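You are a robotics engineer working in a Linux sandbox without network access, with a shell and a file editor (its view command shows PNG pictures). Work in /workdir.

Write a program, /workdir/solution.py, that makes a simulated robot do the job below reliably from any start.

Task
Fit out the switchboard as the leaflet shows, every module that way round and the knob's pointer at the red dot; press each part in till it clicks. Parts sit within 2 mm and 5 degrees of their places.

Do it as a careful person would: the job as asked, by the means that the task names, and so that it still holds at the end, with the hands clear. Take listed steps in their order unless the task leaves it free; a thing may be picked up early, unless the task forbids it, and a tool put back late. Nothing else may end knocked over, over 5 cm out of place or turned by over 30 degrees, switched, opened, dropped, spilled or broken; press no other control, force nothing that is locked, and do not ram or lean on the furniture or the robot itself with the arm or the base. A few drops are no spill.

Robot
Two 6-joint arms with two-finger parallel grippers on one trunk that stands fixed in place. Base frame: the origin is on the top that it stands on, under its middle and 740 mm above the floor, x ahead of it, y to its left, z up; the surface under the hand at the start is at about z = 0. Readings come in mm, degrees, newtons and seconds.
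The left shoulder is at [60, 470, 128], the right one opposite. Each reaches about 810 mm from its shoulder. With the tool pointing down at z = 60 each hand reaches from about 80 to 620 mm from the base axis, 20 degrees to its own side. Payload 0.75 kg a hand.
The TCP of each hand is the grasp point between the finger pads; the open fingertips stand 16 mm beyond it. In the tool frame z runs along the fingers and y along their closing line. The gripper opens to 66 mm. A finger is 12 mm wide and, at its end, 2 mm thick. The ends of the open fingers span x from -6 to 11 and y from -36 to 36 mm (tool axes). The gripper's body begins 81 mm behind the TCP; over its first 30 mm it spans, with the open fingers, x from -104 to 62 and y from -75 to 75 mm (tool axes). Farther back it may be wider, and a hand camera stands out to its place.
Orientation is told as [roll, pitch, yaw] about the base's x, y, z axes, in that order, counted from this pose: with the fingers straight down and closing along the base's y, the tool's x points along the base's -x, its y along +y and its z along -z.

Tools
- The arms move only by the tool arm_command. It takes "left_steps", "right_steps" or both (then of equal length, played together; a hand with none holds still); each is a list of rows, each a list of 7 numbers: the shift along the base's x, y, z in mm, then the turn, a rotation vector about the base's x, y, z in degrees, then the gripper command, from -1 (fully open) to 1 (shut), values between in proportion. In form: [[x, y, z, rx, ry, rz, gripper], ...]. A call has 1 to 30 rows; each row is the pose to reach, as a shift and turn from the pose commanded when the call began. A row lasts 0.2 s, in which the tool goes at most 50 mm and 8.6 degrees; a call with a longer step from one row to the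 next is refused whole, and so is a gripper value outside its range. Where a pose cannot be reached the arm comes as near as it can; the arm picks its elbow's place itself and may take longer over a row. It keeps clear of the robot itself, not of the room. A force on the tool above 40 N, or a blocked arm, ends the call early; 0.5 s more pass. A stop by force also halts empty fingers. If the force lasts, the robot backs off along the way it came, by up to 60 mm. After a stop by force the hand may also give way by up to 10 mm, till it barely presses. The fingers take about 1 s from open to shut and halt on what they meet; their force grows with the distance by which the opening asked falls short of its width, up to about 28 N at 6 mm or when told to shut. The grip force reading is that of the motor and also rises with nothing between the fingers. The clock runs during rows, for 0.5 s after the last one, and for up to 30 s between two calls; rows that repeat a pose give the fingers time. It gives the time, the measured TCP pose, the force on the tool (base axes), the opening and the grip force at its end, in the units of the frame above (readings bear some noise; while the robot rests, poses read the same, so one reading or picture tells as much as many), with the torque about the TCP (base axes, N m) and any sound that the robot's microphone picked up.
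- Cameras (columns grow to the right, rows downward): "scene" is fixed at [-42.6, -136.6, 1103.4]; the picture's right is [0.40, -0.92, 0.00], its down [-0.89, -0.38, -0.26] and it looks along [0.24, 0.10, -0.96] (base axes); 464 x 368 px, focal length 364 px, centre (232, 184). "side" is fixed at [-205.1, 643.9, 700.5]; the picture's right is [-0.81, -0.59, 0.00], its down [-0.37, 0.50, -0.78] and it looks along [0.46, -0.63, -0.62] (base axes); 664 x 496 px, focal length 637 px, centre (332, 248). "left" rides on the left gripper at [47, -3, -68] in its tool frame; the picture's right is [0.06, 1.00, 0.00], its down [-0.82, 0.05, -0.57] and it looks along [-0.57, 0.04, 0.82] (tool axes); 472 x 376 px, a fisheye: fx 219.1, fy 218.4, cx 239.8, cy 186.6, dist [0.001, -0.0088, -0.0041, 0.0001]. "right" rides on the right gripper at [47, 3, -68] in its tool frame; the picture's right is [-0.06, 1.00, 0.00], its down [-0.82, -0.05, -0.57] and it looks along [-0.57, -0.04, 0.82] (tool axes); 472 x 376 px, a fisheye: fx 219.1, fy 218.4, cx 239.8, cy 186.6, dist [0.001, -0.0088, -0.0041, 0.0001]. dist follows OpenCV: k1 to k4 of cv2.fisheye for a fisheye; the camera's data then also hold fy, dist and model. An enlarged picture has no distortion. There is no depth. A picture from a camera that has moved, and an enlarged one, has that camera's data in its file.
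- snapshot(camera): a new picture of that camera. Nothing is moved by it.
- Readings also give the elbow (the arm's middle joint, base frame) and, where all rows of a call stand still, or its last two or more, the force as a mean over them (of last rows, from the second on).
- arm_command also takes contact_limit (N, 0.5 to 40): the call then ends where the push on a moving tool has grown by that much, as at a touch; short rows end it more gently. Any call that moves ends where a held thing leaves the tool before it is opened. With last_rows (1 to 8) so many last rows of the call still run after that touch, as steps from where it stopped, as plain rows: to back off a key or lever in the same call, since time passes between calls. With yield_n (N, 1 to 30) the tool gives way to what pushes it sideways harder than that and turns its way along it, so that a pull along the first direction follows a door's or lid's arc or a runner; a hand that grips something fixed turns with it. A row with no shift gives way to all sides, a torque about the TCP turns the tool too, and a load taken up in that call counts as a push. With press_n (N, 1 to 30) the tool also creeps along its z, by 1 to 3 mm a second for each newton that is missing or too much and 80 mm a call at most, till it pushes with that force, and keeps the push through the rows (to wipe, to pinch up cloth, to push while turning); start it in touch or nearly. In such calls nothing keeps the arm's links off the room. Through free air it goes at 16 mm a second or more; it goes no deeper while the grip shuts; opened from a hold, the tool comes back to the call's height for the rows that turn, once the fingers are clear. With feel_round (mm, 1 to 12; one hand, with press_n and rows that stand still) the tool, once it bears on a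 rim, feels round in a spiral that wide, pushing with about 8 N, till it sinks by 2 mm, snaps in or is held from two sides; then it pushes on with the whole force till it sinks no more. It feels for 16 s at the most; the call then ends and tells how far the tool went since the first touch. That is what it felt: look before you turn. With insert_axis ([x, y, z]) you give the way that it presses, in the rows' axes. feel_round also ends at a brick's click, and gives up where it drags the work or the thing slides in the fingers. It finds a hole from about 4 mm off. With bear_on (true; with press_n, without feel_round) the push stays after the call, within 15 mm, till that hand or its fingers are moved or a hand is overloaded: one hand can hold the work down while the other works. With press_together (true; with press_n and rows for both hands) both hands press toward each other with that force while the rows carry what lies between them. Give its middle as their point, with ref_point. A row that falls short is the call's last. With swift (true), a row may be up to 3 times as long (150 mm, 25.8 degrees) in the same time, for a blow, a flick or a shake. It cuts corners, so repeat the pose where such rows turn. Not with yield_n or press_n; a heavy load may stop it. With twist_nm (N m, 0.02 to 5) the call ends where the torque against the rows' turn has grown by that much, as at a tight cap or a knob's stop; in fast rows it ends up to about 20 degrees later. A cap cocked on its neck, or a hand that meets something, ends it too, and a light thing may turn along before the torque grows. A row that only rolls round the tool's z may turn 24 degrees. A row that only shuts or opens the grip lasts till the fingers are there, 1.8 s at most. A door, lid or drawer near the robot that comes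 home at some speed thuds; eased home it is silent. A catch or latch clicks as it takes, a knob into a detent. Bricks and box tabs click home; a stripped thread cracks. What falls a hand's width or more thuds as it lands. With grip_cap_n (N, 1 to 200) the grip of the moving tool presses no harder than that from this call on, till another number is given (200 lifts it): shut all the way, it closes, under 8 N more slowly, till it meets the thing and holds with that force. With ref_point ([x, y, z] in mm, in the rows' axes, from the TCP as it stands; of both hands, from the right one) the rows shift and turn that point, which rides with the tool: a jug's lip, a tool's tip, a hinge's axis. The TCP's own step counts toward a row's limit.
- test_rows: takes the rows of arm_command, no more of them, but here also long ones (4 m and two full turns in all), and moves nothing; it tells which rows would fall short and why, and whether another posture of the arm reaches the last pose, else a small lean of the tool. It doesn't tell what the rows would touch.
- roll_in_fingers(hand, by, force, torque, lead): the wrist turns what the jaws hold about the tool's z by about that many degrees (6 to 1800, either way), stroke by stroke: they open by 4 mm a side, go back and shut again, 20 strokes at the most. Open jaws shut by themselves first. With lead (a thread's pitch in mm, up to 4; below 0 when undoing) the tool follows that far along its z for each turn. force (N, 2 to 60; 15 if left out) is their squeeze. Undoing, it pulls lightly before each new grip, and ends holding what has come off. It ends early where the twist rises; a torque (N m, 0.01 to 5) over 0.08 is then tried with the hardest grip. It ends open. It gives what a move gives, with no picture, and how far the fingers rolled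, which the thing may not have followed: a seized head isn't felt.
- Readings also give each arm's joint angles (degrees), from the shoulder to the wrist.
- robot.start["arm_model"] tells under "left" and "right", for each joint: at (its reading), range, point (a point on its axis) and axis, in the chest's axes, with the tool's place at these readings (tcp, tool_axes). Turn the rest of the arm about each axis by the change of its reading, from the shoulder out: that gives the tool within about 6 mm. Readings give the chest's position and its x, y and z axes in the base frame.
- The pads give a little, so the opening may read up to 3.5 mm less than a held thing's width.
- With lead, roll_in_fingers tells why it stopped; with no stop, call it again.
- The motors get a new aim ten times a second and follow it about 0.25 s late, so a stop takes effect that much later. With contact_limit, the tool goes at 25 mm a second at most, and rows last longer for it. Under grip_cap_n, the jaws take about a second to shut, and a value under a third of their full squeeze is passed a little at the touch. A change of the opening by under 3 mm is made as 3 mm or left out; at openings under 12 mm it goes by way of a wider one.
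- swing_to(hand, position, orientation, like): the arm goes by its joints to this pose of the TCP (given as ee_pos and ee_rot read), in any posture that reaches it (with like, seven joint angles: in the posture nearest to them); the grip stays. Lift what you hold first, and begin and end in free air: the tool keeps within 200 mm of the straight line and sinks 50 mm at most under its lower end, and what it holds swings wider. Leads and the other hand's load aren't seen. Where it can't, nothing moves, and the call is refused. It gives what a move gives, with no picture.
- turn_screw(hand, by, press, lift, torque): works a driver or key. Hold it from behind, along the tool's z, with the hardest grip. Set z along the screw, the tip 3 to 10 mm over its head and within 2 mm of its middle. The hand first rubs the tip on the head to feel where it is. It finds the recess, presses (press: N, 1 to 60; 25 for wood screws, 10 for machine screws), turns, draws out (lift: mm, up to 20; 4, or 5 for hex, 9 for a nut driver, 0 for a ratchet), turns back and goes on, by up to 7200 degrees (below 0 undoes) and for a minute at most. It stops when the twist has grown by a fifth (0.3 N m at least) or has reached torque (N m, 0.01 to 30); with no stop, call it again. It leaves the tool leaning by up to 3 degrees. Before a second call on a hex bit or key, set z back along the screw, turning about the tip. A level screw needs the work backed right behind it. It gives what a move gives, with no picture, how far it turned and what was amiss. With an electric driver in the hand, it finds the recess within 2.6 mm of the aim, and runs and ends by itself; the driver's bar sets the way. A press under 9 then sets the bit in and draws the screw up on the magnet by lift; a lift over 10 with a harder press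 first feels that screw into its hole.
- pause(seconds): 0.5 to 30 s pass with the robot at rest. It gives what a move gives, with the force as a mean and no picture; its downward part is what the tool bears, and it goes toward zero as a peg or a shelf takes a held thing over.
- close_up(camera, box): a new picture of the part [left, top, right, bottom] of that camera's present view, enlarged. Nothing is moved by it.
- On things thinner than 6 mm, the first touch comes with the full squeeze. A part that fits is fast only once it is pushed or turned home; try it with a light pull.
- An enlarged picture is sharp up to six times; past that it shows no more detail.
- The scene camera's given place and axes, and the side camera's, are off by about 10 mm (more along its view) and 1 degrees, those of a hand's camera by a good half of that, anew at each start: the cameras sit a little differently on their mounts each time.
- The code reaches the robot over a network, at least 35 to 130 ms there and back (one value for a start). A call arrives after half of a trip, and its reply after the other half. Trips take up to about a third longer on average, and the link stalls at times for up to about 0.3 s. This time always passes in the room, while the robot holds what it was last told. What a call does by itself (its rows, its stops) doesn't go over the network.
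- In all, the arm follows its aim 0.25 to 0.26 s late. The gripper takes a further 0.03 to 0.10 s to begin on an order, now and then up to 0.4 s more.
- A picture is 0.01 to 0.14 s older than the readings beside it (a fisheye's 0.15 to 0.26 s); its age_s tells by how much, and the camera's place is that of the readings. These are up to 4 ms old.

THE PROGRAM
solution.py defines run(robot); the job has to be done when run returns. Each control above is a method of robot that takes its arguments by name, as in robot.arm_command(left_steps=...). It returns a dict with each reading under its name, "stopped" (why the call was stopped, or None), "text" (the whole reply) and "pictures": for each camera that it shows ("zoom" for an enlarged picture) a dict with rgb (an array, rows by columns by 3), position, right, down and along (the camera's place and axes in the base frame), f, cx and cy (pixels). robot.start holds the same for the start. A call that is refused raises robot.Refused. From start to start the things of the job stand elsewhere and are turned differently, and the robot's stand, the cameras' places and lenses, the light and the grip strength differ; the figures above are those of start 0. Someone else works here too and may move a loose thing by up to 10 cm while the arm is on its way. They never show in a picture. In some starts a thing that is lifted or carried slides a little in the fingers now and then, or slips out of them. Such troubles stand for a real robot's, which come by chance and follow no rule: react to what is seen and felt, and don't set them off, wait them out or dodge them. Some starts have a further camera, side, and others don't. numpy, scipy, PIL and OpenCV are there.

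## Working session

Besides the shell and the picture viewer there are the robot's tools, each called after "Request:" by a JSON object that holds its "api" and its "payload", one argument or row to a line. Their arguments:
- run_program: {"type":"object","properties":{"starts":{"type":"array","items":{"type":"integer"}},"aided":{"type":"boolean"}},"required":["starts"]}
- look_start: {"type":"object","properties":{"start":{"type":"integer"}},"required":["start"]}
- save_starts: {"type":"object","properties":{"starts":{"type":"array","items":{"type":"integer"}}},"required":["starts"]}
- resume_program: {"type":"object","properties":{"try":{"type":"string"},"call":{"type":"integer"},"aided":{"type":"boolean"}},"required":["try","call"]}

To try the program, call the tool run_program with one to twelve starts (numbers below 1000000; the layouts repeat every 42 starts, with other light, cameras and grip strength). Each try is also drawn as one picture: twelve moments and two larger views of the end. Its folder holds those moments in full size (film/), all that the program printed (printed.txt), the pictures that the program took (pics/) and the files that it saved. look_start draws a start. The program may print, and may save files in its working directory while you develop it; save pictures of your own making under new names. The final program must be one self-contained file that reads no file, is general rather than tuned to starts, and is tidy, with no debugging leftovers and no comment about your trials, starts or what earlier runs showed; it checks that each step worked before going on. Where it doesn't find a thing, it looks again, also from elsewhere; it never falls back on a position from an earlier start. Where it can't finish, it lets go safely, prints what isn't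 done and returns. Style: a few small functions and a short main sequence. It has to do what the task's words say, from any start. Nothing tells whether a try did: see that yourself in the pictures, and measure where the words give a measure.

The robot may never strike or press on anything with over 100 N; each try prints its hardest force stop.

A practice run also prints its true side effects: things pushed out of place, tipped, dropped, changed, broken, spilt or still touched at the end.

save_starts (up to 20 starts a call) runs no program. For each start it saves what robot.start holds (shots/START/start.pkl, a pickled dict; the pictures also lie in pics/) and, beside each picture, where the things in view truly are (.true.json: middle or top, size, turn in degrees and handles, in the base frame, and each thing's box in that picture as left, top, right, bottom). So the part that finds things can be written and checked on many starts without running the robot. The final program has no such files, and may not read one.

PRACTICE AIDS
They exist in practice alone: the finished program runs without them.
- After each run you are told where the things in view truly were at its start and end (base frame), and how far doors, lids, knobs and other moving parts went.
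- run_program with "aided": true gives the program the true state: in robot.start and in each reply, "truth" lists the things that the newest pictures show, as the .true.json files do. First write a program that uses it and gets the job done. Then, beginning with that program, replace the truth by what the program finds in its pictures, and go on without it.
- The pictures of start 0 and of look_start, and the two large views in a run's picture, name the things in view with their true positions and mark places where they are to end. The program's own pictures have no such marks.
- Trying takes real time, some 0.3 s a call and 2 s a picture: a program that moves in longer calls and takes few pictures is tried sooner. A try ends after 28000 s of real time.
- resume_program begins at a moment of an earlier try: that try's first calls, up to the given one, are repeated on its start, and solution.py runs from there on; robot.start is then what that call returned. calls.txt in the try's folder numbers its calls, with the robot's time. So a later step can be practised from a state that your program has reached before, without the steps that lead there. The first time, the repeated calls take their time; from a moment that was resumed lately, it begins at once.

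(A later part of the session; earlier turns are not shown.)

```bash
cd /workdir; cat src/d_*.py src/e_*.py src/f_*.py
```

```text
# ---------------------------------------------------------------- pictures

TABLE_RGB = np.array([100, 130, 95.])
# Per stuff: mean and spread of (log brightness, greenness, warmth).
COLOURS = np.array([
    [0.00, 0.26, 0.05, 0.35, 0.07, 0.10],
    [0.55, 0.01, 0.10, 0.33, 0.05, 0.12],
    [0.20, 0.00, 0.05, 0.38, 0.05, 0.10],
    [-0.40, 0.00, 0.08, 0.42, 0.05, 0.12],
    [-1.10, 0.01, 0.10, 0.50, 0.07, 0.15],
    [-0.20, -0.60, 1.30, 0.45, 0.25, 0.40],
    [-0.20, 0.05, -0.90, 0.45, 0.15, 0.35],
    [0.35, 0.20, 0.75, 0.35, 0.10, 0.25],
    [-0.40, -0.12, 0.75, 0.50, 0.12, 0.30],
    [-0.90, -0.04, 0.30, 0.55, 0.09, 0.35]], np.float32)
COLOURS = np.r_[COLOURS, COLOURS + np.float32([-0.42, 0.05, 0.05, 0.12, 0.015, 0.02])]


def tint(rgb):
    r, g, b = np.moveaxis(np.log(rgb + 12), -1, 0)
    return np.stack([np.log((rgb.mean(-1) + 12) / 120), g - (r + b) / 2, r - b], -1)


def misfit(tints, stuff):
    """How badly colours suit a stuff, as a squared distance."""
    return (((tints - COLOURS[stuff, :3]) / COLOURS[stuff, 3:]) ** 2).sum(-1)


def suits(tints, stuff):
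    return 1 / (1 + (misfit(tints, stuff) / 7) ** 2)


class View:
    """A picture, balanced on the table's green, and its camera's pose T."""

    def __init__(self, picture, gain=None):
        self.f = np.array([picture['f'], picture.get('fy', picture['f'])])
        self.centre = np.array([picture['cx'], picture['cy']]) - 0.5
        self.dist = picture.get('dist')
        self.T = pose(picture['position'])
        self.T[:3, :3] = Rotation.from_matrix(np.c_[picture['right'], picture['down'], picture['along']]).as_matrix()
        rgb = picture['rgb'].astype(np.float32)
        few = rgb[::4, ::4].reshape(-1, 3)
        green = few[(few[:, 1] ** 2 > 1.35 * few[:, 0] * few[:, 2]) & (few[:, 1] > few.max(1) - 1) & (few[:, 1] > 40)]
        self.gain = TABLE_RGB / np.median(green, 0) if gain is None and len(green) > 50 else gain
        self.rgb = rgb * np.float32(1 if self.gain is None else self.gain)
        self.size = np.array(rgb.shape[1::-1])

    def bent(self, angle):
        return angle * np.polyval([*self.dist[::-1], 1], angle ** 2)

    def pixels(self, points):
        p = carry(inv(self.T), points)
        if self.dist is None:
            return p[..., :2] / np.maximum(p[..., 2:], 1e-3) * self.f + self.centre
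        angle = np.arctan2(np.linalg.norm(p[..., :2], axis=-1, keepdims=True), p[..., 2:])
        return unit(p[..., :2]) * self.bent(np.minimum(angle, 1.5)) * self.f + self.centre

    def rays(self, pixels):
        p = (pixels - self.centre) / self.f
        if self.dist is None:
            return unit(np.c_[p, np.ones(len(p))]) @ self.T[:3, :3].T
        angles = np.linspace(0, 1.5, 200)
        angle = np.interp(np.linalg.norm(p, axis=1), self.bent(angles), angles)
        return np.c_[unit(p) * np.sin(angle)[:, None], np.cos(angle)] @ self.T[:3, :3].T

    def spots(self, pixels, height):
        """Where the pixels' rays come down to a height."""
        rays = self.rays(np.atleast_2d(pixels))
        return self.T[:3, 3] + rays * (height - self.T[2, 3]) / np.minimum(rays[:, 2:], -0.02)

    def shows(self, pixels, margin=3):
        inside = ((pixels > margin) & (pixels < self.size - 1 - margin)).all(-1)
        if self.dist is not None:
            inside &= np.linalg.norm((pixels - self.centre) / self.f, axis=-1) < 1.02
        return inside

    def colours(self, pixels):
        return cv2.remap(self.rgb, pixels.astype(np.float32), None, cv2.INTER_LINEAR,
                         borderMode=cv2.BORDER_REPLICATE)


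# ---------------------------------------------------------------- fitting a shape's outlines to a picture

def outline(view, shape, T, others):
    """Visible points of the shape's outlines: place, outward image normal, stuff inside and outside."""
    eye, rims = view.T[:3, 3], shape.rims
    sight = unit(rims[:, :3] - carry(inv(T), eye))
    out = unit(np.cross(rims[:, 3:6], sight))
    out *= np.sign(((rims[:, 6:9] + rims[:, 9:12]) * out).sum(1))[:, None]
    points = rims[:, :3] + out * rims[:, 12:]
    pixels = view.pixels(carry(T, points))
    keep = ((rims[:, 6:9] * sight).sum(1) * (rims[:, 9:12] * sight).sum(1) < 0) & view.shows(pixels)
    index = np.flatnonzero(keep)
    points, pixels, inner = points[keep], pixels[keep], shape.stuffs[shape.owners[keep]]
    along = unit(view.pixels(carry(T, points + 0.1 * rims[keep, 3:6])) - pixels)
    normal = np.c_[along[:, 1], -along[:, 0]]
    normal *= np.sign(((view.pixels(carry(T, points + 0.1 * out[keep])) - pixels) * normal).sum(1))[:, None]
    distance = np.linalg.norm(carry(T, points) - eye, axis=1)
    span = (1.5 + 0.3 * view.f[0] / distance)[:, None]
    rays = view.rays(np.vstack([pixels - span * normal, pixels + span * normal]))
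    depth, stuff = (a.reshape(2, -1) for a in stuff_along([(shape, T)] + others, eye, rays))
    slack = 1.5 + 6 * span[:, 0] * distance / view.f[0]
    seen = (stuff[0] % UPRIGHT == inner) & (stuff[1] % UPRIGHT != inner) & (depth.min(0) > distance - slack)
    return index[seen], points[seen], pixels[seen], normal[seen], *stuff[:, seen]


def edges(view, pixels, normal, inner, outer, reach):
    """How far along each normal the wanted change of colour lies, and how clear it is (0 to 1)."""
    s = np.arange(-reach - 3, reach + 4)
    line = pixels[:, None] + s[:, None] * normal[:, None]
    aside = 1.2 * np.c_[normal[:, 1], -normal[:, 0]][:, None]
    rgb = sum(view.colours(line + k * aside) for k in (-1, 0, 1)) / 3
    tints = tint(rgb)
    own, other = suits(tints, inner[:, None]), suits(tints, outer[:, None])
    slope = np.linalg.norm(rgb[:, 2:] - rgb[:, :-2], axis=2)
    before, here, after = slope[:, 1:-3], slope[:, 2:-2], slope[:, 3:-1]
    clear = here / (here + 12) * own[:, :-6] * np.maximum(other, 0.5 * (1 - own))[:, 6:]
    clear *= (here >= before) & (here >= after)
    rows, best = np.arange(len(pixels)), (clear * np.exp(-(s[3:-3] / reach) ** 2)).argmax(1)
    a, b, c = before[rows, best], here[rows, best], after[rows, best]
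    return s[3:-3][best] + np.clip((a - c) / (2 * (a + c - 2 * b) - 1e-6), -0.5, 0.5), clear[rows, best]


def fit(views, shape, T, others=(), sigma=(20, 20, 20, 10, 10, 10), reaches=(16, 10, 6, 4, 3), start=None):
    """The pose near T (spread `sigma`) whose outlines lie on the edges, and the share of them that do."""
    wanted, sigma, share = T, np.array(sigma, float), 0.0
    T = T if start is None else start
    for reach in reaches:
        found = []
        for view in views:
            _, points, pixels, normal, inner, outer = outline(view, shape, T, list(others))
            if len(points):
                off, clear = edges(view, pixels, normal, inner, outer, reach)
                found.append((view, points, pixels + off[:, None] * normal, normal, clear))
        if sum(len(f[1]) for f in found) < 15:
            return T, 0.0
        clear = np.concatenate([f[4] for f in found])

        def gaps(T):
            return np.concatenate([((v.pixels(carry(T, p)) - u) * n).sum(1) for v, p, u, n, _ in found])

        gap = gaps(T)
        J = np.stack([(gaps(stepped(T, 0.01 * d)) - gap) / 0.01 for d in np.eye(6)], 1)
        d, prior = np.zeros(6), step(wanted, T)
        for soft in np.geomspace(reach, max(0.6, reach / 6), 6):
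            w = clear / (1 + ((gap + J @ d) / soft) ** 2) ** 2 / (2 * soft) ** 2
            d = -np.linalg.solve(J.T @ (J * w[:, None]) + np.diag(sigma ** -2), J.T @ (w * gap) + prior / sigma ** 2)
        T = stepped(T, d)
        share = np.mean(np.minimum(1, clear / 0.2) * (np.abs(gap + J @ d) < 1.8))
    return T, share


def sweep(view, guesses, others, reach, grain):
    """Slide each (shape, pose) guess by up to `reach` mm; gives the area that speaks for it, and its pose."""
    eye, play = view.T[:3, 3], int(reach / grain)
    corners = np.vstack([carry(T, shape.corners) for shape, T in guesses])
    stride = grain * view.f[0] / norm(corners.mean(0) - eye)
    pixels = np.clip(view.pixels(corners), -300, view.size + 300)
    low, high = pixels.min(0) - (play + 3) * stride, pixels.max(0) + (play + 4) * stride
    grid = np.stack(np.meshgrid(*[np.arange(a, b, stride) for a, b in zip(low, high)]), -1)
    rays = view.rays(grid.reshape(-1, 2)).reshape(*grid.shape[:2], 3)
    depth, behind = (a.reshape(grid.shape[:2]) for a in stuff_along(others, eye, rays.reshape(-1, 3)))
    hidden = (behind != TABLE) & (eye[2] + np.minimum(depth, 1e4) * rays[..., 2] > corners[:, 2].max())
    tints = tint(sum(view.colours(grid + stride * np.array(d)) for d in ((.1, .3), (.3, -.1), (-.1, -.3), (-.3, .1))) / 4)
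    shown, ground = np.float32(view.shows(grid, 0) & ~hidden), suits(tints, behind)
    votes = [shown * (ground - 1) / 2] + [shown * (suits(tints, stuff) - ground) for stuff in range(1, len(COLOURS))]
    inner = rays[play:len(rays) - play, play:rays.shape[1] - play]
    results = []
    for shape, T in guesses:
        drawn = stuff_along([(shape, T)], eye, inner.reshape(-1, 3))[1].reshape(inner.shape[:2])
        near = cv2.dilate(np.uint8(drawn), np.ones((5, 5))) > 0
        total = sum(cv2.matchTemplate(votes[s], np.float32(near & (drawn == s)), cv2.TM_CCORR) for s in np.unique(drawn))
        row, column = np.unravel_index(total.argmax(), total.shape)
        middle = carry(T, shape.middle)
        there = view.spots(view.pixels(middle) + stride * np.array([column - play, row - play]), middle[2])[0]
        results.append((total.max() * grain ** 2, pose(there - middle) @ T if play else T))
    return results


def lock(views, shape, T, others, sigma, good, tries=12, reaches=(24, 16, 10, 6, 4, 3, 3)):
    """Like fit, but begun from several sides until the share is `good`."""
    best, dice = (T, 0.0), np.random.default_rng(0)
    for k in range(tries):
        start = stepped(best[0] if k % 2 else T, dice.normal(0, sigma) * 0.4 * (k > 0))
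        best = max(best, fit(views, shape, T, others, sigma, reaches, start), key=lambda found: found[1])
        if best[1] > good:
            break
    return best


# ---------------------------------------------------------------- an arm's joints

SIDES = dict(left=1, right=-1)
DOWN = np.diag([-1., 1, -1, 1])
AXES = np.array([Z, Y, Y, X, Y, X])
UPPER, FORE, HAND = np.array([59.55, 0, 300]), 300, 199.7
LINKS = [SAME, pose(UPPER, -90 * Y), pose(FORE * X), SAME, SAME, pose(HAND * X, 90 * Y)]
MASSES = [(1, 0.8, UPPER / 2), (2, 0.6, 130 * X), (2, 0.2, FORE * X), (4, 0.7, 90 * X)]
GIVE = np.array([0.2, 0.2, 0.12, 0.7, 0.35, 0.7])  # degrees per N m


def shoulder(side):
    return np.array([60, 470 * SIDES[side], 128.])


def chain(side, q):
    """The frames of the six joints at the angles q, and the tool's."""
    frames, T = [], pose(shoulder(side))
    for axis, angle, link in zip(AXES, q, LINKS):
        frames.append(T @ turned(axis, angle))
        T = frames[-1] @ link
    return np.array(frames + [T])


def tool_at(side, q):
    return chain(side, q)[6]


def angles(side, T):
    """Joint angles for one tool pose or many; the elbow's is 0 beyond the reach."""
    wrist = T[..., :3, 3] - HAND * T[..., :3, 2] - shoulder(side)
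    out, up, far, upper = norm(wrist[..., :2]), wrist[..., 2], norm(wrist), norm(UPPER)
    waist = np.arctan2(wrist[..., 1], wrist[..., 0])
    rise = np.arctan2(out, up) - np.arccos(np.minimum(1, (upper ** 2 + far ** 2 - FORE ** 2) / (2 * upper * far)))
    dip = np.arctan2(upper * np.cos(rise) - up, out - upper * np.sin(rise))
    fore = Rotation.from_euler('ZY', np.stack([waist, dip], -1)).as_matrix()
    M = fore.swapaxes(-1, -2) @ T[..., :3, :3] @ LINKS[5][:3, :3].T
    rise -= np.arctan2(UPPER[0], UPPER[2])
    return np.degrees(np.stack([waist, rise, (dip - rise + np.pi / 2) * (far < upper + FORE),
                                np.arctan2(M[..., 1, 0], -M[..., 2, 0]), np.arccos(np.clip(M[..., 0, 0], -1, 1)),
                                np.arctan2(M[..., 0, 1], M[..., 0, 2])], -1))


def torques(side, q, push=(0, 0, 0), weight=1):
    """What the arm's weight and a force on the tool put on each joint (N m)."""
    frames = chain(side, q)
    loads = [(j, carry(frames[j], at), -9.8 * mass * weight * Z) for j, mass, at in MASSES] + [(5, frames[6, :3, 3], push)]
    axes = np.einsum('jab,jb->ja', frames[:6, :3, :3], AXES)
    return sum((np.cross(at - frames[:6, :3, 3], force) * axes).sum(1) * (np.arange(6) <= j) for j, at, force in loads) / 1000


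def within(q, elbow):
    """Whether joint angles are well inside their ranges, with the elbow bent at least so far."""
    return ((q > [-150, -95, elbow, -110, 14, -166]) & (q < [150, 68, 170, 110, 121, 166])).all(-1)


# ---------------------------------------------------------------- cameras and arms

class Miss(Exception):
    """A step did not work."""


class Camera:
    """Takes pictures; `mend` brings the place that is told for it to its true place."""

    def __init__(self, robot, name):
        self.robot, self.name, self.mend, self.wide = robot, name, SAME, None

    def view(self, picture, gain=None):
        view = View(picture, gain)
        view.T = self.mend @ view.T
        return view

    def look(self):
        self.wide = self.view(self.robot.snapshot(camera=self.name)['pictures'][self.name])
        return self.wide

    def zoom(self, points, margin):
        """An enlarged picture of the points, with a margin in mm."""
        pixels = self.wide.pixels(points)
        margin *= self.wide.f[0] / norm(points.mean(0) - self.wide.T[:3, 3])
        box = np.clip([pixels.min(0) - margin, pixels.max(0) + margin], 0, self.wide.size).astype(int)
        if (box[1] - box[0]).min() < 12:
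            return self.wide
        return self.view(self.robot.close_up(camera=self.name, box=box.ravel().tolist())['pictures']['zoom'], self.wide.gain)


class Arm(Camera):
    """One arm. Its angles q and tool pose T are the readings with the joints' offsets taken out."""

    def __init__(self, robot, side):
        super().__init__(robot, side)
        self.offsets, self.mount, self.bias = np.zeros(6), SAME, np.zeros(3)
        self.opening, self.part, self.hold, self.width, self.snaps = 66, None, None, 0, 0
        self.read(robot.start)
        camera = View(robot.start['pictures'][side]).T
        self.bias = camera[:3, 3] - carry(self.told, (47, -2.8 * SIDES[side], -68.5))
        self.read(robot.start)
        self.lens, self.aimed = inv(self.told) @ camera, self.aim(self.readings, 0)

    def read(self, reply):
        turn = Rotation.from_euler('xyz', reply[self.name + '_ee_rot'], degrees=True).as_rotvec(degrees=True)
        self.told, self.load = pose(reply[self.name + '_ee_pos'] + self.bias, turn) @ DOWN, reply[self.name + '_force'][2]
        self.readings, self.gap = angles(self.name, self.told), reply[self.name + '_finger_gap']
        self.snaps += any(sound in str(reply.get('heard')) for sound in ('snap', 'click'))
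        self.reply = reply  #dev
        self.adjust(self.offsets, self.mount)

    def adjust(self, offsets, mount):
        self.offsets, self.mount, self.q = offsets, mount, self.readings + offsets
        self.T = tool_at(self.name, self.q)
        self.mend = self.T @ mount @ inv(self.told)

    def fingers(self):
        return [(SHAPES['finger'], self.T @ turned(Z, a) @ pose(Y * self.gap / 2)) for a in (0, 180)]

    def friction(self, q):
        """By how much each joint's aim has to lead it (degrees)."""
        return np.array([0.14, 0.48 + 0.072 * abs(torques(self.name, q)[1]), 0.38, 0.13, 0.19, 0.2])

    def aim(self, q, lead, push=0):
        return q + lead - GIVE * torques(self.name, q, push * Z)

    def rows(self, way):
        """The rows that lead from the first pose through the others; their turn runs on past half a circle."""
        rows = np.array([step(way[0], T) for T in way])
        for before, turn in zip(rows[:, 3:], rows[1:, 3:]):
            turn[:] = min(turn, turn - 360 * unit(turn), key=lambda t: norm(t - before))
        return {self.name + '_steps': [[*row, float(1 - self.opening / 33)] for row in rows[1:].tolist()]}

    def aims(self, path, push=0):
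        """The aims that take the joints through a path, easing off; they lead by sag, friction and a downward push."""
        q, aims = self.readings, [self.aimed]
        lead = np.clip(self.aimed - self.aim(q, 0), -self.friction(q), self.friction(q))
        path = np.array([self.q, *path]) - self.offsets
        for goal in [*path[1:-1], *[path[-1] + (path[-2] - path[-1]) * rest for rest in (0.5, 0.2, 0.05, 0)]]:
            q, lead = goal, np.clip(lead + 25 * (goal - q), -self.friction(goal), self.friction(goal))
            aims.append(self.aim(q, lead, push))
        return np.array(aims), lead

    def reaches(self, path):
        """Whether the robot would follow a path of joint angles."""
        aims, _ = self.aims(path)
        way = [tool_at(self.name, q) for q in aims[np.linspace(0, len(aims) - 1, min(31, len(aims))).astype(int)]]
        return 'every row is in reach' in self.robot.test_rows(**self.rows(way))['text']

    def send(self, poses, **options):
        """Command the way from the first of the poses through the others; True if nothing stopped it."""
        way = [poses[0]]
        for A, B in zip(poses, poses[1:]):
            way += between(A, B, 45, 8)
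        while len(way) > 1:
            count = next((k for k, T in enumerate(way[:30]) if apart(way[0], T)[1] > 150), min(30, len(way) - 1))
            reply = self.robot.arm_command(**self.rows(way[:count + 1]), **options)
            self.read(reply)
            if reply['stopped'] or 'out of reach' in reply['text']:
                note('   STOP', self.name, self.T[:3, 3], reply['stopped'], self.gap)  #dev
                self.aimed = self.readings if reply['stopped'] else self.aim(self.readings, 0)
                return False
            way = way[count:]
        return True

    def play(self, path, push=0, **options):
        """Run the joints through a path; True if nothing stopped them."""
        began, (aims, lead) = self.readings, self.aims(path, push)
        if not self.send([tool_at(self.name, a) for a in aims], **options):
            return False
        self.aimed = aims[-1]
        if not push:
            band = self.friction(self.readings)
            left = np.clip(self.aimed - self.aim(self.readings, 0), -band, band)
            self.aimed = self.aim(self.readings, np.where(np.abs(self.readings - began) > 0.15, lead, left))
        return True

    def straight(self, T):
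        """The joints' path of a straight move to the pose T."""
        path = angles(self.name, np.array(between(self.T, T, 30, 7)))
        if not within(path, 16).all():
            raise Miss('out of reach')
        return path

    def line(self, T, **options):
        return self.play(self.straight(T), **options)

    def lift(self, height):
        """Go straight up, as far as the arm reaches."""
        try:
            self.line(raised(self.T, height))
        except Miss:
            self.send([tool_at(self.name, self.aimed), raised(tool_at(self.name, self.aim(self.readings, 0)), height)])
            self.aimed = self.aim(self.readings, 0)

    def grip(self, opening):
        self.opening = opening
        self.send([SAME, SAME])
```

```bash
cd /workdir; cat src/g_*.py src/h_*.py
```

```text
# ---------------------------------------------------------------- finding things

NARROW, WIDE = ('light', 'power', 'bell'), ('socket', 'fuse', 'regulator')
SMALL = NARROW + WIDE + ('knob',)
CELL, CORNER = 3, np.array([-240, -720])
GRID = CORNER + CELL * np.indices((360, 480)).transpose(1, 2, 0)


def cells(points):
    """Where points fall on the table's grid."""
    index = np.clip(((points[..., :2] - CORNER) / CELL + 0.5).astype(int), 0, np.array(GRID.shape[:2]) - 1)
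    return index[..., 0], index[..., 1]


def disc(radius):
    return cv2.getStructuringElement(cv2.MORPH_ELLIPSE, (2 * round(radius / CELL) + 1,) * 2)


def from_above(view, height):
    """The picture's tints on the table's grid, and where the picture shows it."""
    points = np.dstack([GRID, np.full(GRID.shape[:2], height)])
    pixels, sight = view.pixels(points), unit(view.T[:3, 3] - points)
    return tint(view.colours(pixels)), view.shows(pixels, 0) & (sight[..., 2] > 0.45)


def rests(kind):
    """The ways in which a part can lie, about the origin; upright first."""
    tilts = [0 * X] + dict(frame=[], box=[], knob=[180 * X, 90 * Y, -90 * Y]).get(
        kind, [83.6 * Y, -83.6 * Y, 78.5 * X, -78.5 * X, 180 * X])
    return [settled(kind, pose(turn=tilt) @ pose(-SHAPES[kind].middle)) for tilt in tilts]


def lowest(kind, T):
    return min(carry(T, p.corners)[:, 2].min() - p.bevel for p in SHAPES[kind].pieces)


def settled(kind, T, along=Z):
    """A pose that is about on the table, slid along a line till it rests there."""
    low = lowest(kind, T)
    return pose(-along * low / along[2]) @ T if low < (0 if kind == 'frame' else 12) else T


def lying(kinds, spot, ways=3, turns=range(0, 360, 15)):
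    """Guesses, (kind, pose), of parts lying at a spot."""
    return [(kind, pose(spot, a * Z) @ rest) for kind in kinds for rest in RESTS[kind][:ways] for a in turns]


def twins(kind, T):
    """The kinds and poses that have the same outline."""
    kinds, turns = (NARROW, 2) if kind in NARROW else (WIDE, 4) if kind in WIDE else ([kind], dict(knob=24, box=2).get(kind, 1))
    return [(k, T @ turned(Z, 360 * n / turns)) for k in kinds for n in range(turns)]


def ranked(view, guesses, others, reach, grain):
    """The guesses, slid to where they suit the picture, the best first: (score, kind, pose)."""
    found = sweep(view, [(SHAPES[kind], T) for kind, T in guesses], others, reach, grain)
    return sorted([(score, kind, T) for (score, T), (kind, _) in zip(found, guesses)], key=lambda f: -f[0])


def marks_seen(view, kind, T, others):
    """The share of the outlines of a part's marks that the picture shows."""
    index, _, *points = outline(view, SHAPES[kind], T, others)
    mark = SHAPES[kind].owners[index] > (kind != 'knob')
    if not mark.any():
        return 0
    slack = 1 + 0.5 * view.f[0] / norm(T[:3, 3] - view.T[:3, 3])
    off, clear = edges(view, *(a[mark] for a in points), int(slack) + 3)
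    return (np.minimum(1, clear / 0.2) * (np.abs(off) < slack)).sum() / (mark.sum() + 8)


def recognise(view, guesses, others, reach, sigma, grain=2.0, tries=5):
    """The kind and pose that the picture shows best, and the share of its outlines that are seen."""
    results, tried = [], []
    for _, kind, T in ranked(view, guesses, others, reach, grain):
        if any(kind == k and apart(T, other)[1] < 25 for k, other in tried):
            continue
        T, _ = lock([view], SHAPES[kind], T, others, sigma, 0.8, 3, (32, 20, 12, 8, 5))
        tried += [(k, twin) for k, twin in twins(kind, T) if k == 'knob' or abs(twin[:3, 0] @ T[:3, 0]) > 0.9]
        alike = [(k, *fit([view], SHAPES[k], twin, others, sigma, (8, 4, 3))) for k, twin in twins(kind, T)]
        areas = np.maximum([area for area, _ in sweep(view, [(SHAPES[k], twin) for k, twin, _ in alike], others, 0, grain / 3)], 1)
        merits = areas / areas.max() + [share + 1.5 * marks_seen(view, k, twin, others) for k, twin, share in alike]
        kind, T, share = alike[merits.argmax()]
        share *= min(1, 2 * areas.max() / SHAPES[kind].radius ** 2)
        results.append((areas.max() * share ** 2, kind, T, share))
        if len(results) == tries or share > 0.85:
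            break
    return max(results, key=lambda r: r[0])[1:]


def paint(canvas, points, value):
    cv2.fillConvexPoly(canvas, cv2.convexHull(np.int32(np.c_[cells(points)[::-1]])), float(value))


def green_cells(view, height=0):
    tints, seen = from_above(view, height)
    return cv2.morphologyEx(np.uint8(seen & (suits(tints, TABLE) > 0.5)), cv2.MORPH_OPEN, disc(3))


def lumps(view, known, taken, least):
    """Spots where something of a part's size lies, off the known things and the taken cells; bright ones first."""
    (tints, seen), green = from_above(view, 15), green_cells(view, 15)
    table, taken = np.zeros_like(green), np.uint8(taken)
    paint(table, GRID[green > 0], 1)
    for shape, T in known:
        for piece in shape.pieces:
            paint(taken, view.spots(view.pixels(carry(T, piece.corners)), 15), 1)
    solid = cv2.morphologyEx(table & np.uint8(seen) & ~green & ~cv2.dilate(taken, disc(6)), cv2.MORPH_OPEN, disc(6))
    solid &= ~cv2.morphologyEx(solid, cv2.MORPH_OPEN, disc(39))
    bright = np.isin(np.argmin([misfit(tints, stuff) for stuff in range(UPRIGHT)], 0), (WHITE, GREY, RED, BLUE))
    amount = cv2.GaussianBlur(np.float32(solid) * (0.2 + bright), (0, 0), 10 / CELL)
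    peaks = (amount > least) & (amount == cv2.dilate(amount, disc(18))) & (cv2.blur(np.float32(green), (31, 31)) > 0.2)
    return [np.r_[spot, 0] for spot in GRID[peaks][np.argsort(-amount[peaks])]]


RESTS = {kind: rests(kind) for kind in SMALL + ('frame', 'box')}


# ---------------------------------------------------------------- planning

HOVER = 45
MARGINS, CROWDING = (3, 6, 12, 21), (np.inf, 3, 1.2, 0.4)  # the cost of passing things by less than each margin
FEET = Shape(drum(BLACK, 0, 0, 57, (0, 58)), *[piece for y in (470, -470) for piece in (
    drum(BLACK, 60, y, 110, (0, 60), 24), drum(BLACK, 60, y, 60, (0, 120)), drum(BLACK, 60, y, 44, (0, 230)),
    block(BLACK, (-140, 60), (y - 60, y + 60), (0, 102)))])
STAND = Shape(*[block(WHITE, (0.577 * z - 17, 180), 430, (0, z)) for z in range(20, 281, 20)])
LEANS = [0, 180] + [s * a for a in (*range(7, 71, 7), 84, 98, 112, 119, 126, 133, 140, 160) for s in (1, -1)]


def relief(things):
    """The height of the things over each cell of the table."""
    ground = np.zeros(GRID.shape[:2], np.float32)
    for corners in sorted((carry(T, p.corners) for shape, T in things for p in shape.pieces), key=lambda c: c[:, 2].max()):
        paint(ground, corners, corners[:, 2].max())
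    return ground


def hand_points(opening):
    """Points on the hand, in the tool's frame, each with the clearance that it needs."""
    fingers = [(x * (5.5 + 0.28 * back), s * (opening / 2 + y * (2 + 0.28 * back)), 16 - back, 0.5 + back / 8)
               for back in (0, 8, 16, 25, 35, 46, 58, 70) for x in np.linspace(-1, 1, 3 + back // 20)
               for y in (0, 1) for s in (-1, 1)]
    rail, motor = (-24, 18, 75, -81, -105), (-107, -35, 20, -100, -130)
    camera, wrist = (30, 59, 12, -58, -95), (-27, 27, 27, -150, -210)
    body = [(x, y, z, 8) for low, high, wide, *ends in (rail, motor, camera, wrist) for z in ends
            for x in np.linspace(low, high, (high - low) // 20 + 1) for y in np.linspace(-wide, wide, wide // 10 + 1)]
    return np.array(fingers + body, np.float32)


def sunk(ground, tools, points):
    """How far the hand is too low at each tool pose; infinitely so where it meets the camera's leaning mast."""
    depths = []
    for some in np.array_split(np.float32(tools), len(tools) // 1000 + 1):
        at = points[:, :3] @ some[:, :3, :3].swapaxes(1, 2) + some[:, None, :3, 3]
        mast = np.hypot(at[..., 0] - 13 + 0.43 * np.maximum(at[..., 2] - 77, 0), at[..., 1]).min(1)
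        depths.append(np.where(mast < 34, np.inf, (ground[(..., *cells(at))] + points[:, 3] - at[..., 2]).max(-1)))
    return np.concatenate(depths, -1)


def grasps(kind):
    """The ways to hold a part: the tool's pose in the part's frame, and the width between the fingers."""
    body, cap = (np.ptp(p.corners, axis=0) + 2 * p.bevel for p in SHAPES[kind].pieces[:2])
    if kind == 'frame':
        ways = [(pose((x, 0, 6)), a, 58.8) for x in (0, 30, -30) for a in LEANS if abs(a) < 25]
    elif kind == 'knob':
        ways = [(pose(Z * (11 if abs(a) < 60 else 8.5), turn * Z), a, 26) for turn in range(0, 180, 30) for a in LEANS]
    else:
        ways = [(pose(24.5 * Z, turn * Z), a, cap[k]) if abs(a) < 100 else (pose(9 * Z, turn * Z), a, body[k])
                for turn, k in ((0, 1), (90, 0)) for a in LEANS]
    if kind in NARROW:
        ways += [(pose((0, y, 15), 90 * X), s * a, 30) for y in (0, 11, -11) for s in (1, -1) for a in range(48, 133, 7)]
    return [(pinch @ turned(Y, a) @ pose(11.5 * Z, flip * Z) @ DOWN, width) for pinch, a, width in ways for flip in (0, 180)]


def opening_for(width):
    return min(66, width + 14)


def strain(side, tools):
    """How awkward tool poses are for an arm; infinite where it can't come down to them."""
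    q, above = angles(side, tools), angles(side, raised(tools, HOVER + 15))
    wrist = tools[:, :3, 3] - HAND * tools[:, :3, 2]
    fine = within(q, 36) & within(above, 24) & (np.abs(q[:, 5]) < 155) & ((wrist[:, 0] > 65) | (wrist[:, 1] * SIDES[side] > 80))
    excess = np.c_[(75 - q[:, 2]) / 20, (q[:, 2] - 135) / 20, (np.abs(q[:, 5]) - 110) / 50, (40 - q[:, 4]) / 15, np.abs(q[:, 3]) / 90]
    return np.where(fine, (np.maximum(excess, 0) ** 2).sum(1), np.inf)


def efforts(job, grounds, poses, ways):
    """The cost of holding a part at each of its poses, by each arm, in each way."""
    tools = np.array(poses)[:, None] @ np.array([grasp for grasp, _ in ways])
    widths = np.array([width for _, width in ways])
    cost = np.full((len(poses), 2, len(ways)), np.inf)
    for width in set(widths):
        n, g = np.nonzero((widths == width) & (tools[..., 2, 2] < -0.63) & (np.abs(tools[..., 2, 1]) < 0.5))
        if len(n):
            strains = np.stack([strain(side, tools[n, g]) for side in SIDES], 1)
            n, g, strains = (a[np.isfinite(strains.min(1))] for a in (n, g, strains))
            some = tools[n, g]
            extra = np.where(sunk(grounds, some, hand_points(opening_for(width))).T < 0, 0, CROWDING[:len(grounds)]).sum(1)
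            free = np.isfinite(extra)
            extra[free] += np.where(sunk(grounds[0], raised(some[free], HOVER + 10), hand_points(66)) < 0, 0, np.inf)
            extra += (lean(-some[:, :3, 2].T) / 30) ** 2 + (some[:, 2, 1] / 0.25) ** 2
            for T in job.failed:
                extra += 6 * ((norm(some[:, :2, 3] - T[:2, 3]) < 12) & ((some[:, :3, :3] * T[:3, :3]).sum((1, 2)) > 2.9))
            cost[n, :, g] = strains + extra[:, None]
    return cost


def stands(job, part, ways):
    """The poses in which a part can be stood on bare table, in so many of its ways."""
    room = cv2.distanceTransform(job.bare & np.uint8(job.ground(12, part) == 0), cv2.DIST_L2, 5) * CELL
    spots = GRID[::13, ::13][room[::13, ::13] > min(40, part.shape.radius + 6)]
    reach = np.min([norm(spots - shoulder(side)[:2]) for side in SIDES], 0)
    spots = spots[(reach < 600) & (spots[:, 0] > 40) & (np.abs(spots[:, 1]) < 420)]
    poses = [T for spot in spots for _, T in lying([part.kind], np.r_[spot, 0], ways, range(0, 360, 30))]
    return np.array([T for T in poses if room[cells(carry(T, part.shape.rims[::8, :3]))].min() > 6]).reshape(-1, 4, 4)


def route(job, part, goal):
    """The first move of the cheapest chain, by way of the table, to the goal: arm, grasp, width and where to."""
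    ways = grasps(part.kind)
    grounds, tools = np.array([job.ground(margin, part) for margin in MARGINS]), np.array([grasp for grasp, _ in ways])
    start = efforts(job, grounds, [settled(part.kind, part.T)], ways)[0]
    finish = efforts(job, grounds[:1], [raised(goal, 6)], ways)[0]
    fitting = (tools[:, 2, 2] < -0.88) & (np.abs(tools[:, 0, 3]) < 10) & ((np.abs(tools[:, 1, 1]) > 0.95) | (part.kind == 'knob'))
    finish += np.where(fitting, 20 * (1 + tools[:, 2, 2]) + np.abs(tools[:, 0, 3]) / 20, np.inf)
    for a, arm in enumerate(job.arms):
        start[a] += [min(1, max(apart(arm.T, raised(part.T @ grasp, HOVER)) / [100, 40])) for grasp in tools]
    onward = finish
    for count, enough in ((1, 5), (3, 23), (6, 1e9)):
        if not np.isfinite(start.min()) or (start + onward).min() <= start.min() + enough:
            break
        stops = stands(job, part, count)
        stopping = efforts(job, grounds[:3], stops, ways)
        far = (norm(stops[:, :3, 3] - part.T[:3, 3]) + norm(stops[:, :3, 3] - goal[:3, 3])) / 400
        for _ in range(4):
            later = stopping + ((stopping + onward).min((1, 2), initial=np.inf) + 3 + far)[:, None, None]
            onward = np.minimum(finish, later.min(0, initial=np.inf))
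    a, g = np.unravel_index((start + onward).argmin(), start.shape)
    if not np.isfinite(start[a, g] + onward[a, g]):
        raise Miss('no way to bring it')
    note('  route', part.kind, job.arms[a].name, 'cost', start[a, g].round(1), onward[a, g].round(1), 'lean', lean(-tools[g][:3, 2]).round(), 'direct' if finish[a, g] <= onward[a, g] else stops[later[:, a, g].argmin()][:3, 3])  #dev
    return job.arms[a], *ways[g], None if finish[a, g] <= onward[a, g] else stops[later[:, a, g].argmin()]


def any_stop(job, arm):
    """The easiest pose in which to stand the held part down; a little high where the fingers would meet the table."""
    stops, grasp = stands(job, arm.part, 6), inv(arm.hold)
    grounds = np.array([job.ground(margin) for margin in MARGINS])
    if len(stops):
        stops[:, 2, 3] += np.clip(sunk(0 * grounds[0], stops @ grasp, hand_points(opening_for(arm.gap))) + 0.5, 0, 15)
        cost = efforts(job, grounds, stops, [(grasp, arm.gap)])[:, job.arms.index(arm), 0] + stops[:, 2, 3] / 2
        if np.isfinite(cost.min()):
            return stops[(cost + norm(stops[:, :3, 3] - job.box[:3, 3]) / 200).argmin()]
    raise Miss('no room to stand it')


def travel(job, arm, T):
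    """Go over everything to the pose T, coming down on it."""
    ground, points = np.maximum(job.ground(12), 42), hand_points(max(arm.gap, arm.opening))
    if arm.part:
        rims = carry(arm.hold, SHAPES[arm.part.kind].rims[::5, :3])
        points = np.r_[points, np.c_[rims, np.zeros(len(rims))]]
    start, end, job.goal, refusals = arm.q, angles(arm.name, T), T, 0
    for attempt in range(150):
        detour = start + (end - start) * np.sort(job.dice.random((2, 6)), 0) + job.dice.normal(0, [8, 12, 20, 12, 12, 25], (2, 6)) * min(1, attempt / 30 + refusals / 6)
        corners, path = [start, *detour[:2 * (attempt > 0)], end], [start]
        for a, b in zip(corners, corners[1:]):
            tools = [tool_at(arm.name, q) for q in np.linspace(a, b, 13)]
            count = int(12 * max(max(apart(A, B) / [40, 7.3]) for A, B in zip(tools, tools[1:]))) + 1
            path += list(np.linspace(a, b, count + 1)[1:])
        tools = np.array([tool_at(arm.name, q) for q in path])
        need = np.pad(np.clip(np.r_[sunk(ground, tools[:1], points[-1:]), sunk(ground, tools[1:], points)] + 22 - attempt / 12, 10, 200), 1)
        tools[:, 2, 3] += np.max([need[:-2], need[1:-1], need[2:]], 0)
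        path = angles(arm.name, tools)
        if within(path[1:], 18).all() and sunk(ground, tools[1:], points).max() < 0:
            if refusals < 25 and not arm.reaches([*path, end]):
                refusals += 1
                note('   refused way', arm.name, attempt)  #dev
                continue
            if not arm.play([*path, end]) or apart(arm.T, T)[0] > 25:
                raise Miss('stopped on the way')
            return
    raise Miss('no free way')


def park(job, but=None):
    for arm in job.arms:
        T = pose((330, 560 * SIDES[arm.name], 230), 18 * SIDES[arm.name] * Z) @ DOWN
        if arm is not but and apart(arm.T, T)[0] > 30:
            travel(job, arm, T)


def lookouts(job, arm, point, count):
    """Unlike poses from which the hand's camera sees a point."""
    tools = []
    for _ in range(2500):
        T = pose(turn=np.r_[job.dice.uniform(-28, 28, 2), 0]) @ turned(Z, job.dice.uniform(-180, 180)) @ DOWN
        camera = T @ arm.lens
        sight = unit(camera[:3, 2] - 0.15 * camera[:3, 1] + job.dice.normal(0, 0.15, 3))
        tools.append(pose(point - sight * job.dice.uniform(150, 300) - camera[:3, 3]) @ T)
    tools = np.array(tools)
    ground = cv2.dilate(np.maximum(job.ground(3), 42), disc(30))
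    tools = tools[(strain(arm.name, tools) < 3.5) & (sunk(ground, tools, hand_points(66)) < -50)]
    tools = tools[np.argsort(norm(tools[:, :3, 3] - point))[:max(60, len(tools) // 2)]]
    if not len(tools):
        return []
    q = angles(arm.name, tools) / [10, 15, 25, 15, 15, 60]
    picks = [norm(q - q.mean(0)).argmin()]
    while len(picks) < count:
        picks.append(np.min([norm(q - q[p]) for p in picks], 0).argmax())
    return tools[sorted(picks, key=lambda p: q[p, 5])]


def visit(job, spot):
    """Take a picture of a spot with a hand; gives that arm, or None if neither gets there."""
    for arm in sorted(job.arms, key=lambda arm: norm(shoulder(arm.name) - spot)):
        for T in lookouts(job, arm, spot, 1):
            park(job, arm)
            arm.opening = 66
            travel(job, arm, T)
            arm.look()
            return arm
```

```bash
cd /workdir; cat src/i_*.py
```

```text
# ---------------------------------------------------------------- what is known of the table

def bays(row, *middles):
    return [pose((x * PITCH, row * ROW, -BODY)) for x in middles]


# The leaflet's steps: each kind of part with its places in the box's frame.
STEPS = [('light', bays(1, -3.5, -2.5, -1.5, 0.5, 1.5)), ('regulator', bays(1, 3)), ('bell', bays(1, -0.5)),
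         ('socket', bays(-1, 0, 3)), ('power', bays(-1, -1.5, 1.5)), ('fuse', bays(-1, -3)),
         ('knob', [raised(bays(1, 3)[0], FACE)]), ('frame', [pose(ROW * Y), pose(-ROW * Y)])]
ON_TABLE, ANY_WAY = (8, 8, 4, 2, 2, 8), (6, 6, 6, 8, 8, 8)


class Part:
    """A loose part; it is `sure` once a hand's camera has had a close look at it."""

    def __init__(self, kind, T, sure=False):
        self.kind, self.T, self.sure, self.tries = kind, T, sure, 0

    @property
    def shape(self):
        return SHAPES[self.kind]

    @property
    def middle(self):
        return carry(self.T, self.shape.middle)


class Job:
    def __init__(self, robot):
        self.robot, self.arms, self.scene = robot, [Arm(robot, side) for side in SIDES], Camera(robot, 'scene')
        self.todo = [(kind, place) for kind, places in STEPS for place in places]
        self.box, self.board, self.leaflet = None, SHAPES['box'], None  # the board is the box with what is fitted
        self.parts, self.last = [], None  # the loose parts, and the one that was put down last
        self.bare, self.empty = np.zeros(GRID.shape[:2], np.uint8), []  # free cells; spots that proved to hold no part
        self.goal, self.failed = SAME, []  # the tool pose now aimed at, and those at which something went wrong
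        self.dice = np.random.default_rng(0)

    def things(self, without=None):
        """The shapes and poses of the box and the loose parts."""
        loose = [(p.shape, p.T) for p in self.parts if p is not without]
        return loose if self.box is None else [(self.board, self.box)] + loose

    def in_view(self, without=None):
        """The shapes and poses of all known things that a picture may show."""
        hands = [finger for arm in self.arms for finger in arm.fingers()]
        held = [(arm.part.shape, arm.T @ arm.hold) for arm in self.arms if arm.part not in (None, without)]
        return self.things(without) + hands + held + ([] if self.leaflet is None else [(SHAPES['leaflet'], self.leaflet)])

    def ground(self, margin, without=None):
        tall = [(FEET, SAME)] + ([] if self.leaflet is None else [(STAND, self.leaflet)])
        return cv2.dilate(relief(tall + self.things(without)), disc(margin))

    def spare(self, kind):
        """How many more parts of a kind are known than are needed."""
        known = self.parts + [arm.part for arm in self.arms if arm.part]
        return sum(p.kind == kind for p in known) - sum(k == kind for k, _ in self.todo)

    def forget(self, part):
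        self.parts.remove(part)
        self.empty.append(part.middle)


def levelled(box):
    return pose(np.r_[box[:2, 3], DECK], heading(box[:3, 0]) * Z)


def sight_box(job):
    """The box's pose as the scene camera shows it."""
    view = job.scene.look()
    guesses = [(job.board, T) for _, T in lying(['box'], (290, -30, 0), 1, range(0, 360, 8))]
    _, box = max(sweep(view, guesses, [], 260, 6), key=lambda found: found[0])
    close = job.scene.zoom(carry(box, job.board.corners), 25)
    box, share = max((lock([close], job.board, T, [], (15, 15, 20, 1, 1, 6), 0.85, 6) for _, T in twins('box', box)),
                     key=lambda found: found[1])
    note('box', box[:3, 3], heading(box[:3, 0]), share)  #dev
    if share < 0.5:
        raise Miss('the box is not seen')
    return box


def refind_box(job):
    box = levelled(sight_box(job))
    if (apart(box, job.box) > [4, 2]).any():
        job.box = box


def find_box(job):
    """Find the box and the leaflet with the scene camera."""
    box = sight_box(job)
    job.box = levelled(box)
    job.scene.mend = pose(job.box[:3, 3] - box[:3, 3]) @ job.scene.mend
    view = job.scene.look()
    score, _, T = ranked(view, [('leaflet', pose((540, 0, 0), a * Z)) for a in range(-24, 25, 4)], job.things(), 180, 8)[0]
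    if score > 20000:
        T, _ = fit([view], SHAPES['leaflet'], T, job.things(), (15, 15, 3, 1, 1, 4), (8, 5, 3))
        job.leaflet = pose(T[:3, 3] * [1, 1, 0], heading(T[:3, 0]) * Z)
        keep(what='leaflet', T=T, cam=job.scene.zoom(carry(T, SHAPES['leaflet'].corners), 5).T)  #dev


def errors_from(arms, sights, box):
    """The joints' offsets, the cameras' mounts and the box's place that explain the sights of the box."""
    def placed(x):
        return stepped(box, np.r_[x[:2], 0, 0, 0, x[2]])

    def residuals(x):
        errors = dict(zip(arms, x[3:].reshape(-1, 12)))
        priors = [x[:3] / [15, 15, 1.5]] + [e / [1.5, 1, 1, 3, 3, 3, 4, 4, 4, 0.6, 0.6, 0.6] for e in errors.values()]
        seen = [tool_at(arm.name, readings + errors[arm][:6]) @ pose(errors[arm][6:9], errors[arm][9:]) @ sight
                for arm, readings, sight in sights]
        return np.concatenate(priors + [step(placed(x), T) / [0.5, 0.5, 0.5, 0.15, 0.15, 0.15] for T in seen])

    x = solve(residuals, np.zeros(3 + 12 * len(arms)), 3)
    for arm, e in zip(arms, x[3:].reshape(-1, 12)):
        arm.adjust(e[:6], pose(e[6:9], e[9:]))
    return placed(x), np.abs(residuals(x)).max()


def calibrate(job):
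    """Look at the box from several sides to learn where each hand truly is."""
    first, sights = job.box, []
    for arm in sorted(job.arms, key=lambda arm: norm(shoulder(arm.name) - first[:3, 3])):
        for T in (T for _ in range(3) for T in lookouts(job, arm, job.box[:3, 3], 6)):
            count = sum(sight[0] is arm for sight in sights)
            if count >= 6:
                break
            travel(job, arm, T)
            view = arm.look()
            _, box = sweep(view, [(job.board, job.box)], arm.fingers(), 20 if count else 90, 4)[0]
            box, share = lock([view], job.board, box, arm.fingers(), (20, 20, 20, 8, 8, 8), 0.9)
            note('  sight', arm.name, round(float(share), 2), step(job.box, box))  #dev
            if share > 0.82:
                sights.append((arm, arm.readings, inv(arm.T @ arm.mount) @ box))
                job.box, worst = errors_from(job.arms, sights, first)
                note('    worst', worst)  #dev
        park(job)
    shift = job.box @ inv(first)
    job.scene.mend = shift @ job.scene.mend
    job.leaflet = None if job.leaflet is None else shift @ job.leaflet
    note('calibrated', job.box[:3, 3], heading(job.box[:3, 0]), *[np.r_[a.offsets, step(SAME, a.mount)] for a in job.arms])  #dev


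def identify(job, arm, part):
    """The kind, pose and share that the hand's newest picture gives for what lies at a part's place."""
    others = job.in_view(part)
    if part.kind == 'frame':
        return 'frame', *lock([arm.wide], part.shape, part.T, others, ANY_WAY, 0.85)
    view = arm.zoom(carry(part.T, part.shape.corners), 14)
    floor = relief([(job.board, job.box)])[cells(part.middle)]
    sigma = ANY_WAY if floor else ON_TABLE
    found = recognise(view, [(part.kind, part.T)], others, 14, sigma)
    if found[2] < 0.72:
        note('  poor', found[0], found[2])  #dev
        anyhow = recognise(view, lying(SMALL, np.r_[part.middle[:2], floor], 6), others, 14, sigma)
        found = anyhow if anyhow[2] > found[2] + 0.05 else found
    return found


def add_lumps(job, camera, centre, radius, least=0.25):
    """Strike off the parts that a camera's newest picture shows to be gone, and add new ones that lie in a circle."""
    view, close = camera.wide, camera is not job.scene
    green = green_cells(view)
    job.bare = green | job.bare * close
    job.parts = [p for p in job.parts if green[cells(carry(p.T, p.shape.rims[:, :3]))].mean() < 0.7]
    taken = (norm(GRID - centre[:2]) > radius) | (norm(GRID) < 45)
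    for spot in lumps(view, job.in_view(), taken, least):
        zoom = camera.zoom(spot + 28 * np.array([X, -X, Y, -Y, Z]), 22)
        kind, T, share = recognise(zoom, lying(SMALL, spot, 6 if close or job.failed else 3), job.in_view(), 22, ON_TABLE)
        part = Part(kind, settled(kind, T, view.T[:3, 3] - spot), close)
        doubted = close or any(norm(part.middle - other) < 25 for other in job.empty)
        note('  lump', camera.name, spot[:2], kind, part.middle.round(), round(lean(T[:3, 2])), round(heading(T[:3, 1])), round(float(share), 2))  #dev
        if share > (0.68 if doubted else 0.4) and all(norm(p.middle - part.middle) > 20 for p in job.parts):
            job.parts.append(part)


def survey(job):
    """Bring the list of loose parts up to date with what the scene camera shows."""
    view = job.scene.look()
    for side in (300, -300):
        guesses = lying(['frame'], (330, side, 6), 1, heading(job.box[:3, 0]) + np.arange(-90, 90, 5))
        score, kind, T = ranked(view, guesses, job.in_view(), 400, 3)[0]
        if score > 400 and all(norm(p.middle - T[:3, 3]) > 40 for p in job.parts if p.kind == kind):
            zoom = job.scene.zoom(carry(T, SHAPES[kind].corners), 15)
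            T, share = lock([zoom], SHAPES[kind], T, job.in_view(), (8, 8, 3, 3, 3, 4), 0.7, 4)
            note('  frame', round(score), T[:3, 3], round(float(share), 2))  #dev
            job.parts += [Part(kind, T)] * int(share > 0.35)
    add_lumps(job, job.scene, np.zeros(3), 1000)


def survey_box(job, kind):
    """Add a part of the kind if one lies loose on the box."""
    zoom = job.scene.zoom(carry(job.box, job.board.corners), 30)
    _, T, share = recognise(zoom, lying([kind], job.box[:3, 3] + 4 * Z, 6), job.in_view(), 130, ANY_WAY)
    part = Part(kind, T)
    note('  on box', kind, part.middle.round(), round(lean(T[:3, 2])), round(float(share), 2))  #dev
    if share > 0.4 and all(norm(part.middle - spot) > 25 for spot in job.empty + [p.middle for p in job.parts]):
        job.parts.append(part)


def look_round(job, arm, spot, radius, without=None, least=0.25):
    """Check the parts about a spot in the hand's newest picture."""
    for part in job.parts:
        near = norm((part.middle - spot)[:2]) < radius + part.shape.radius
        if near and part is not without and arm.wide.shows(arm.wide.pixels(part.middle), 25):
            if not part.sure or fit([arm.wide], part.shape, part.T, job.in_view(part), ON_TABLE, (6, 4, 3))[1] < 0.6:
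                kind, T, share = identify(job, arm, part)
                note('  beside', part.kind, kind, round(float(share), 2), step(part.T, T))  #dev
                if share > (0.68 if kind == part.kind else 0.85):
                    part.kind, part.T, part.sure = kind, settled(kind, T), True
    add_lumps(job, arm, spot, radius + 50, least)


def search(job, kind):
    """Look for a part of a kind: by the scene camera, then by the hands where that can't see or may be wrong."""
    park(job)
    job.parts = [p for p in job.parts if job.spare(p.kind) <= 0]
    survey(job)
    unknown = (job.bare == 0) & (job.ground(15) == 0) & (np.abs(GRID - [235, 0]) < [325, 560]).all(-1)
    doubts = [p for p in job.parts if not p.sure]
    spots = [p.middle for p in doubts if job.spare(p.kind) > 0]
    for _ in range(12):
        spots.append(np.r_[GRID.reshape(-1, 2)[cv2.GaussianBlur(np.float32(unknown), (0, 0), 40 / CELL).argmax()], 0])
        unknown[norm(GRID - spots[-1][:2]) < 110] = False
    for spot in spots + [p.middle for p in doubts]:
        if any(p.kind == kind for p in job.parts):
            return
        note('  search', kind, spot.round())  #dev
        arm = visit(job, spot)
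        if arm:
            look_round(job, arm, spot, 120, least=0.12)
    if not any(p.kind == kind for p in job.parts):
        job.parts, job.empty = [], []
        raise Miss('not found')
```

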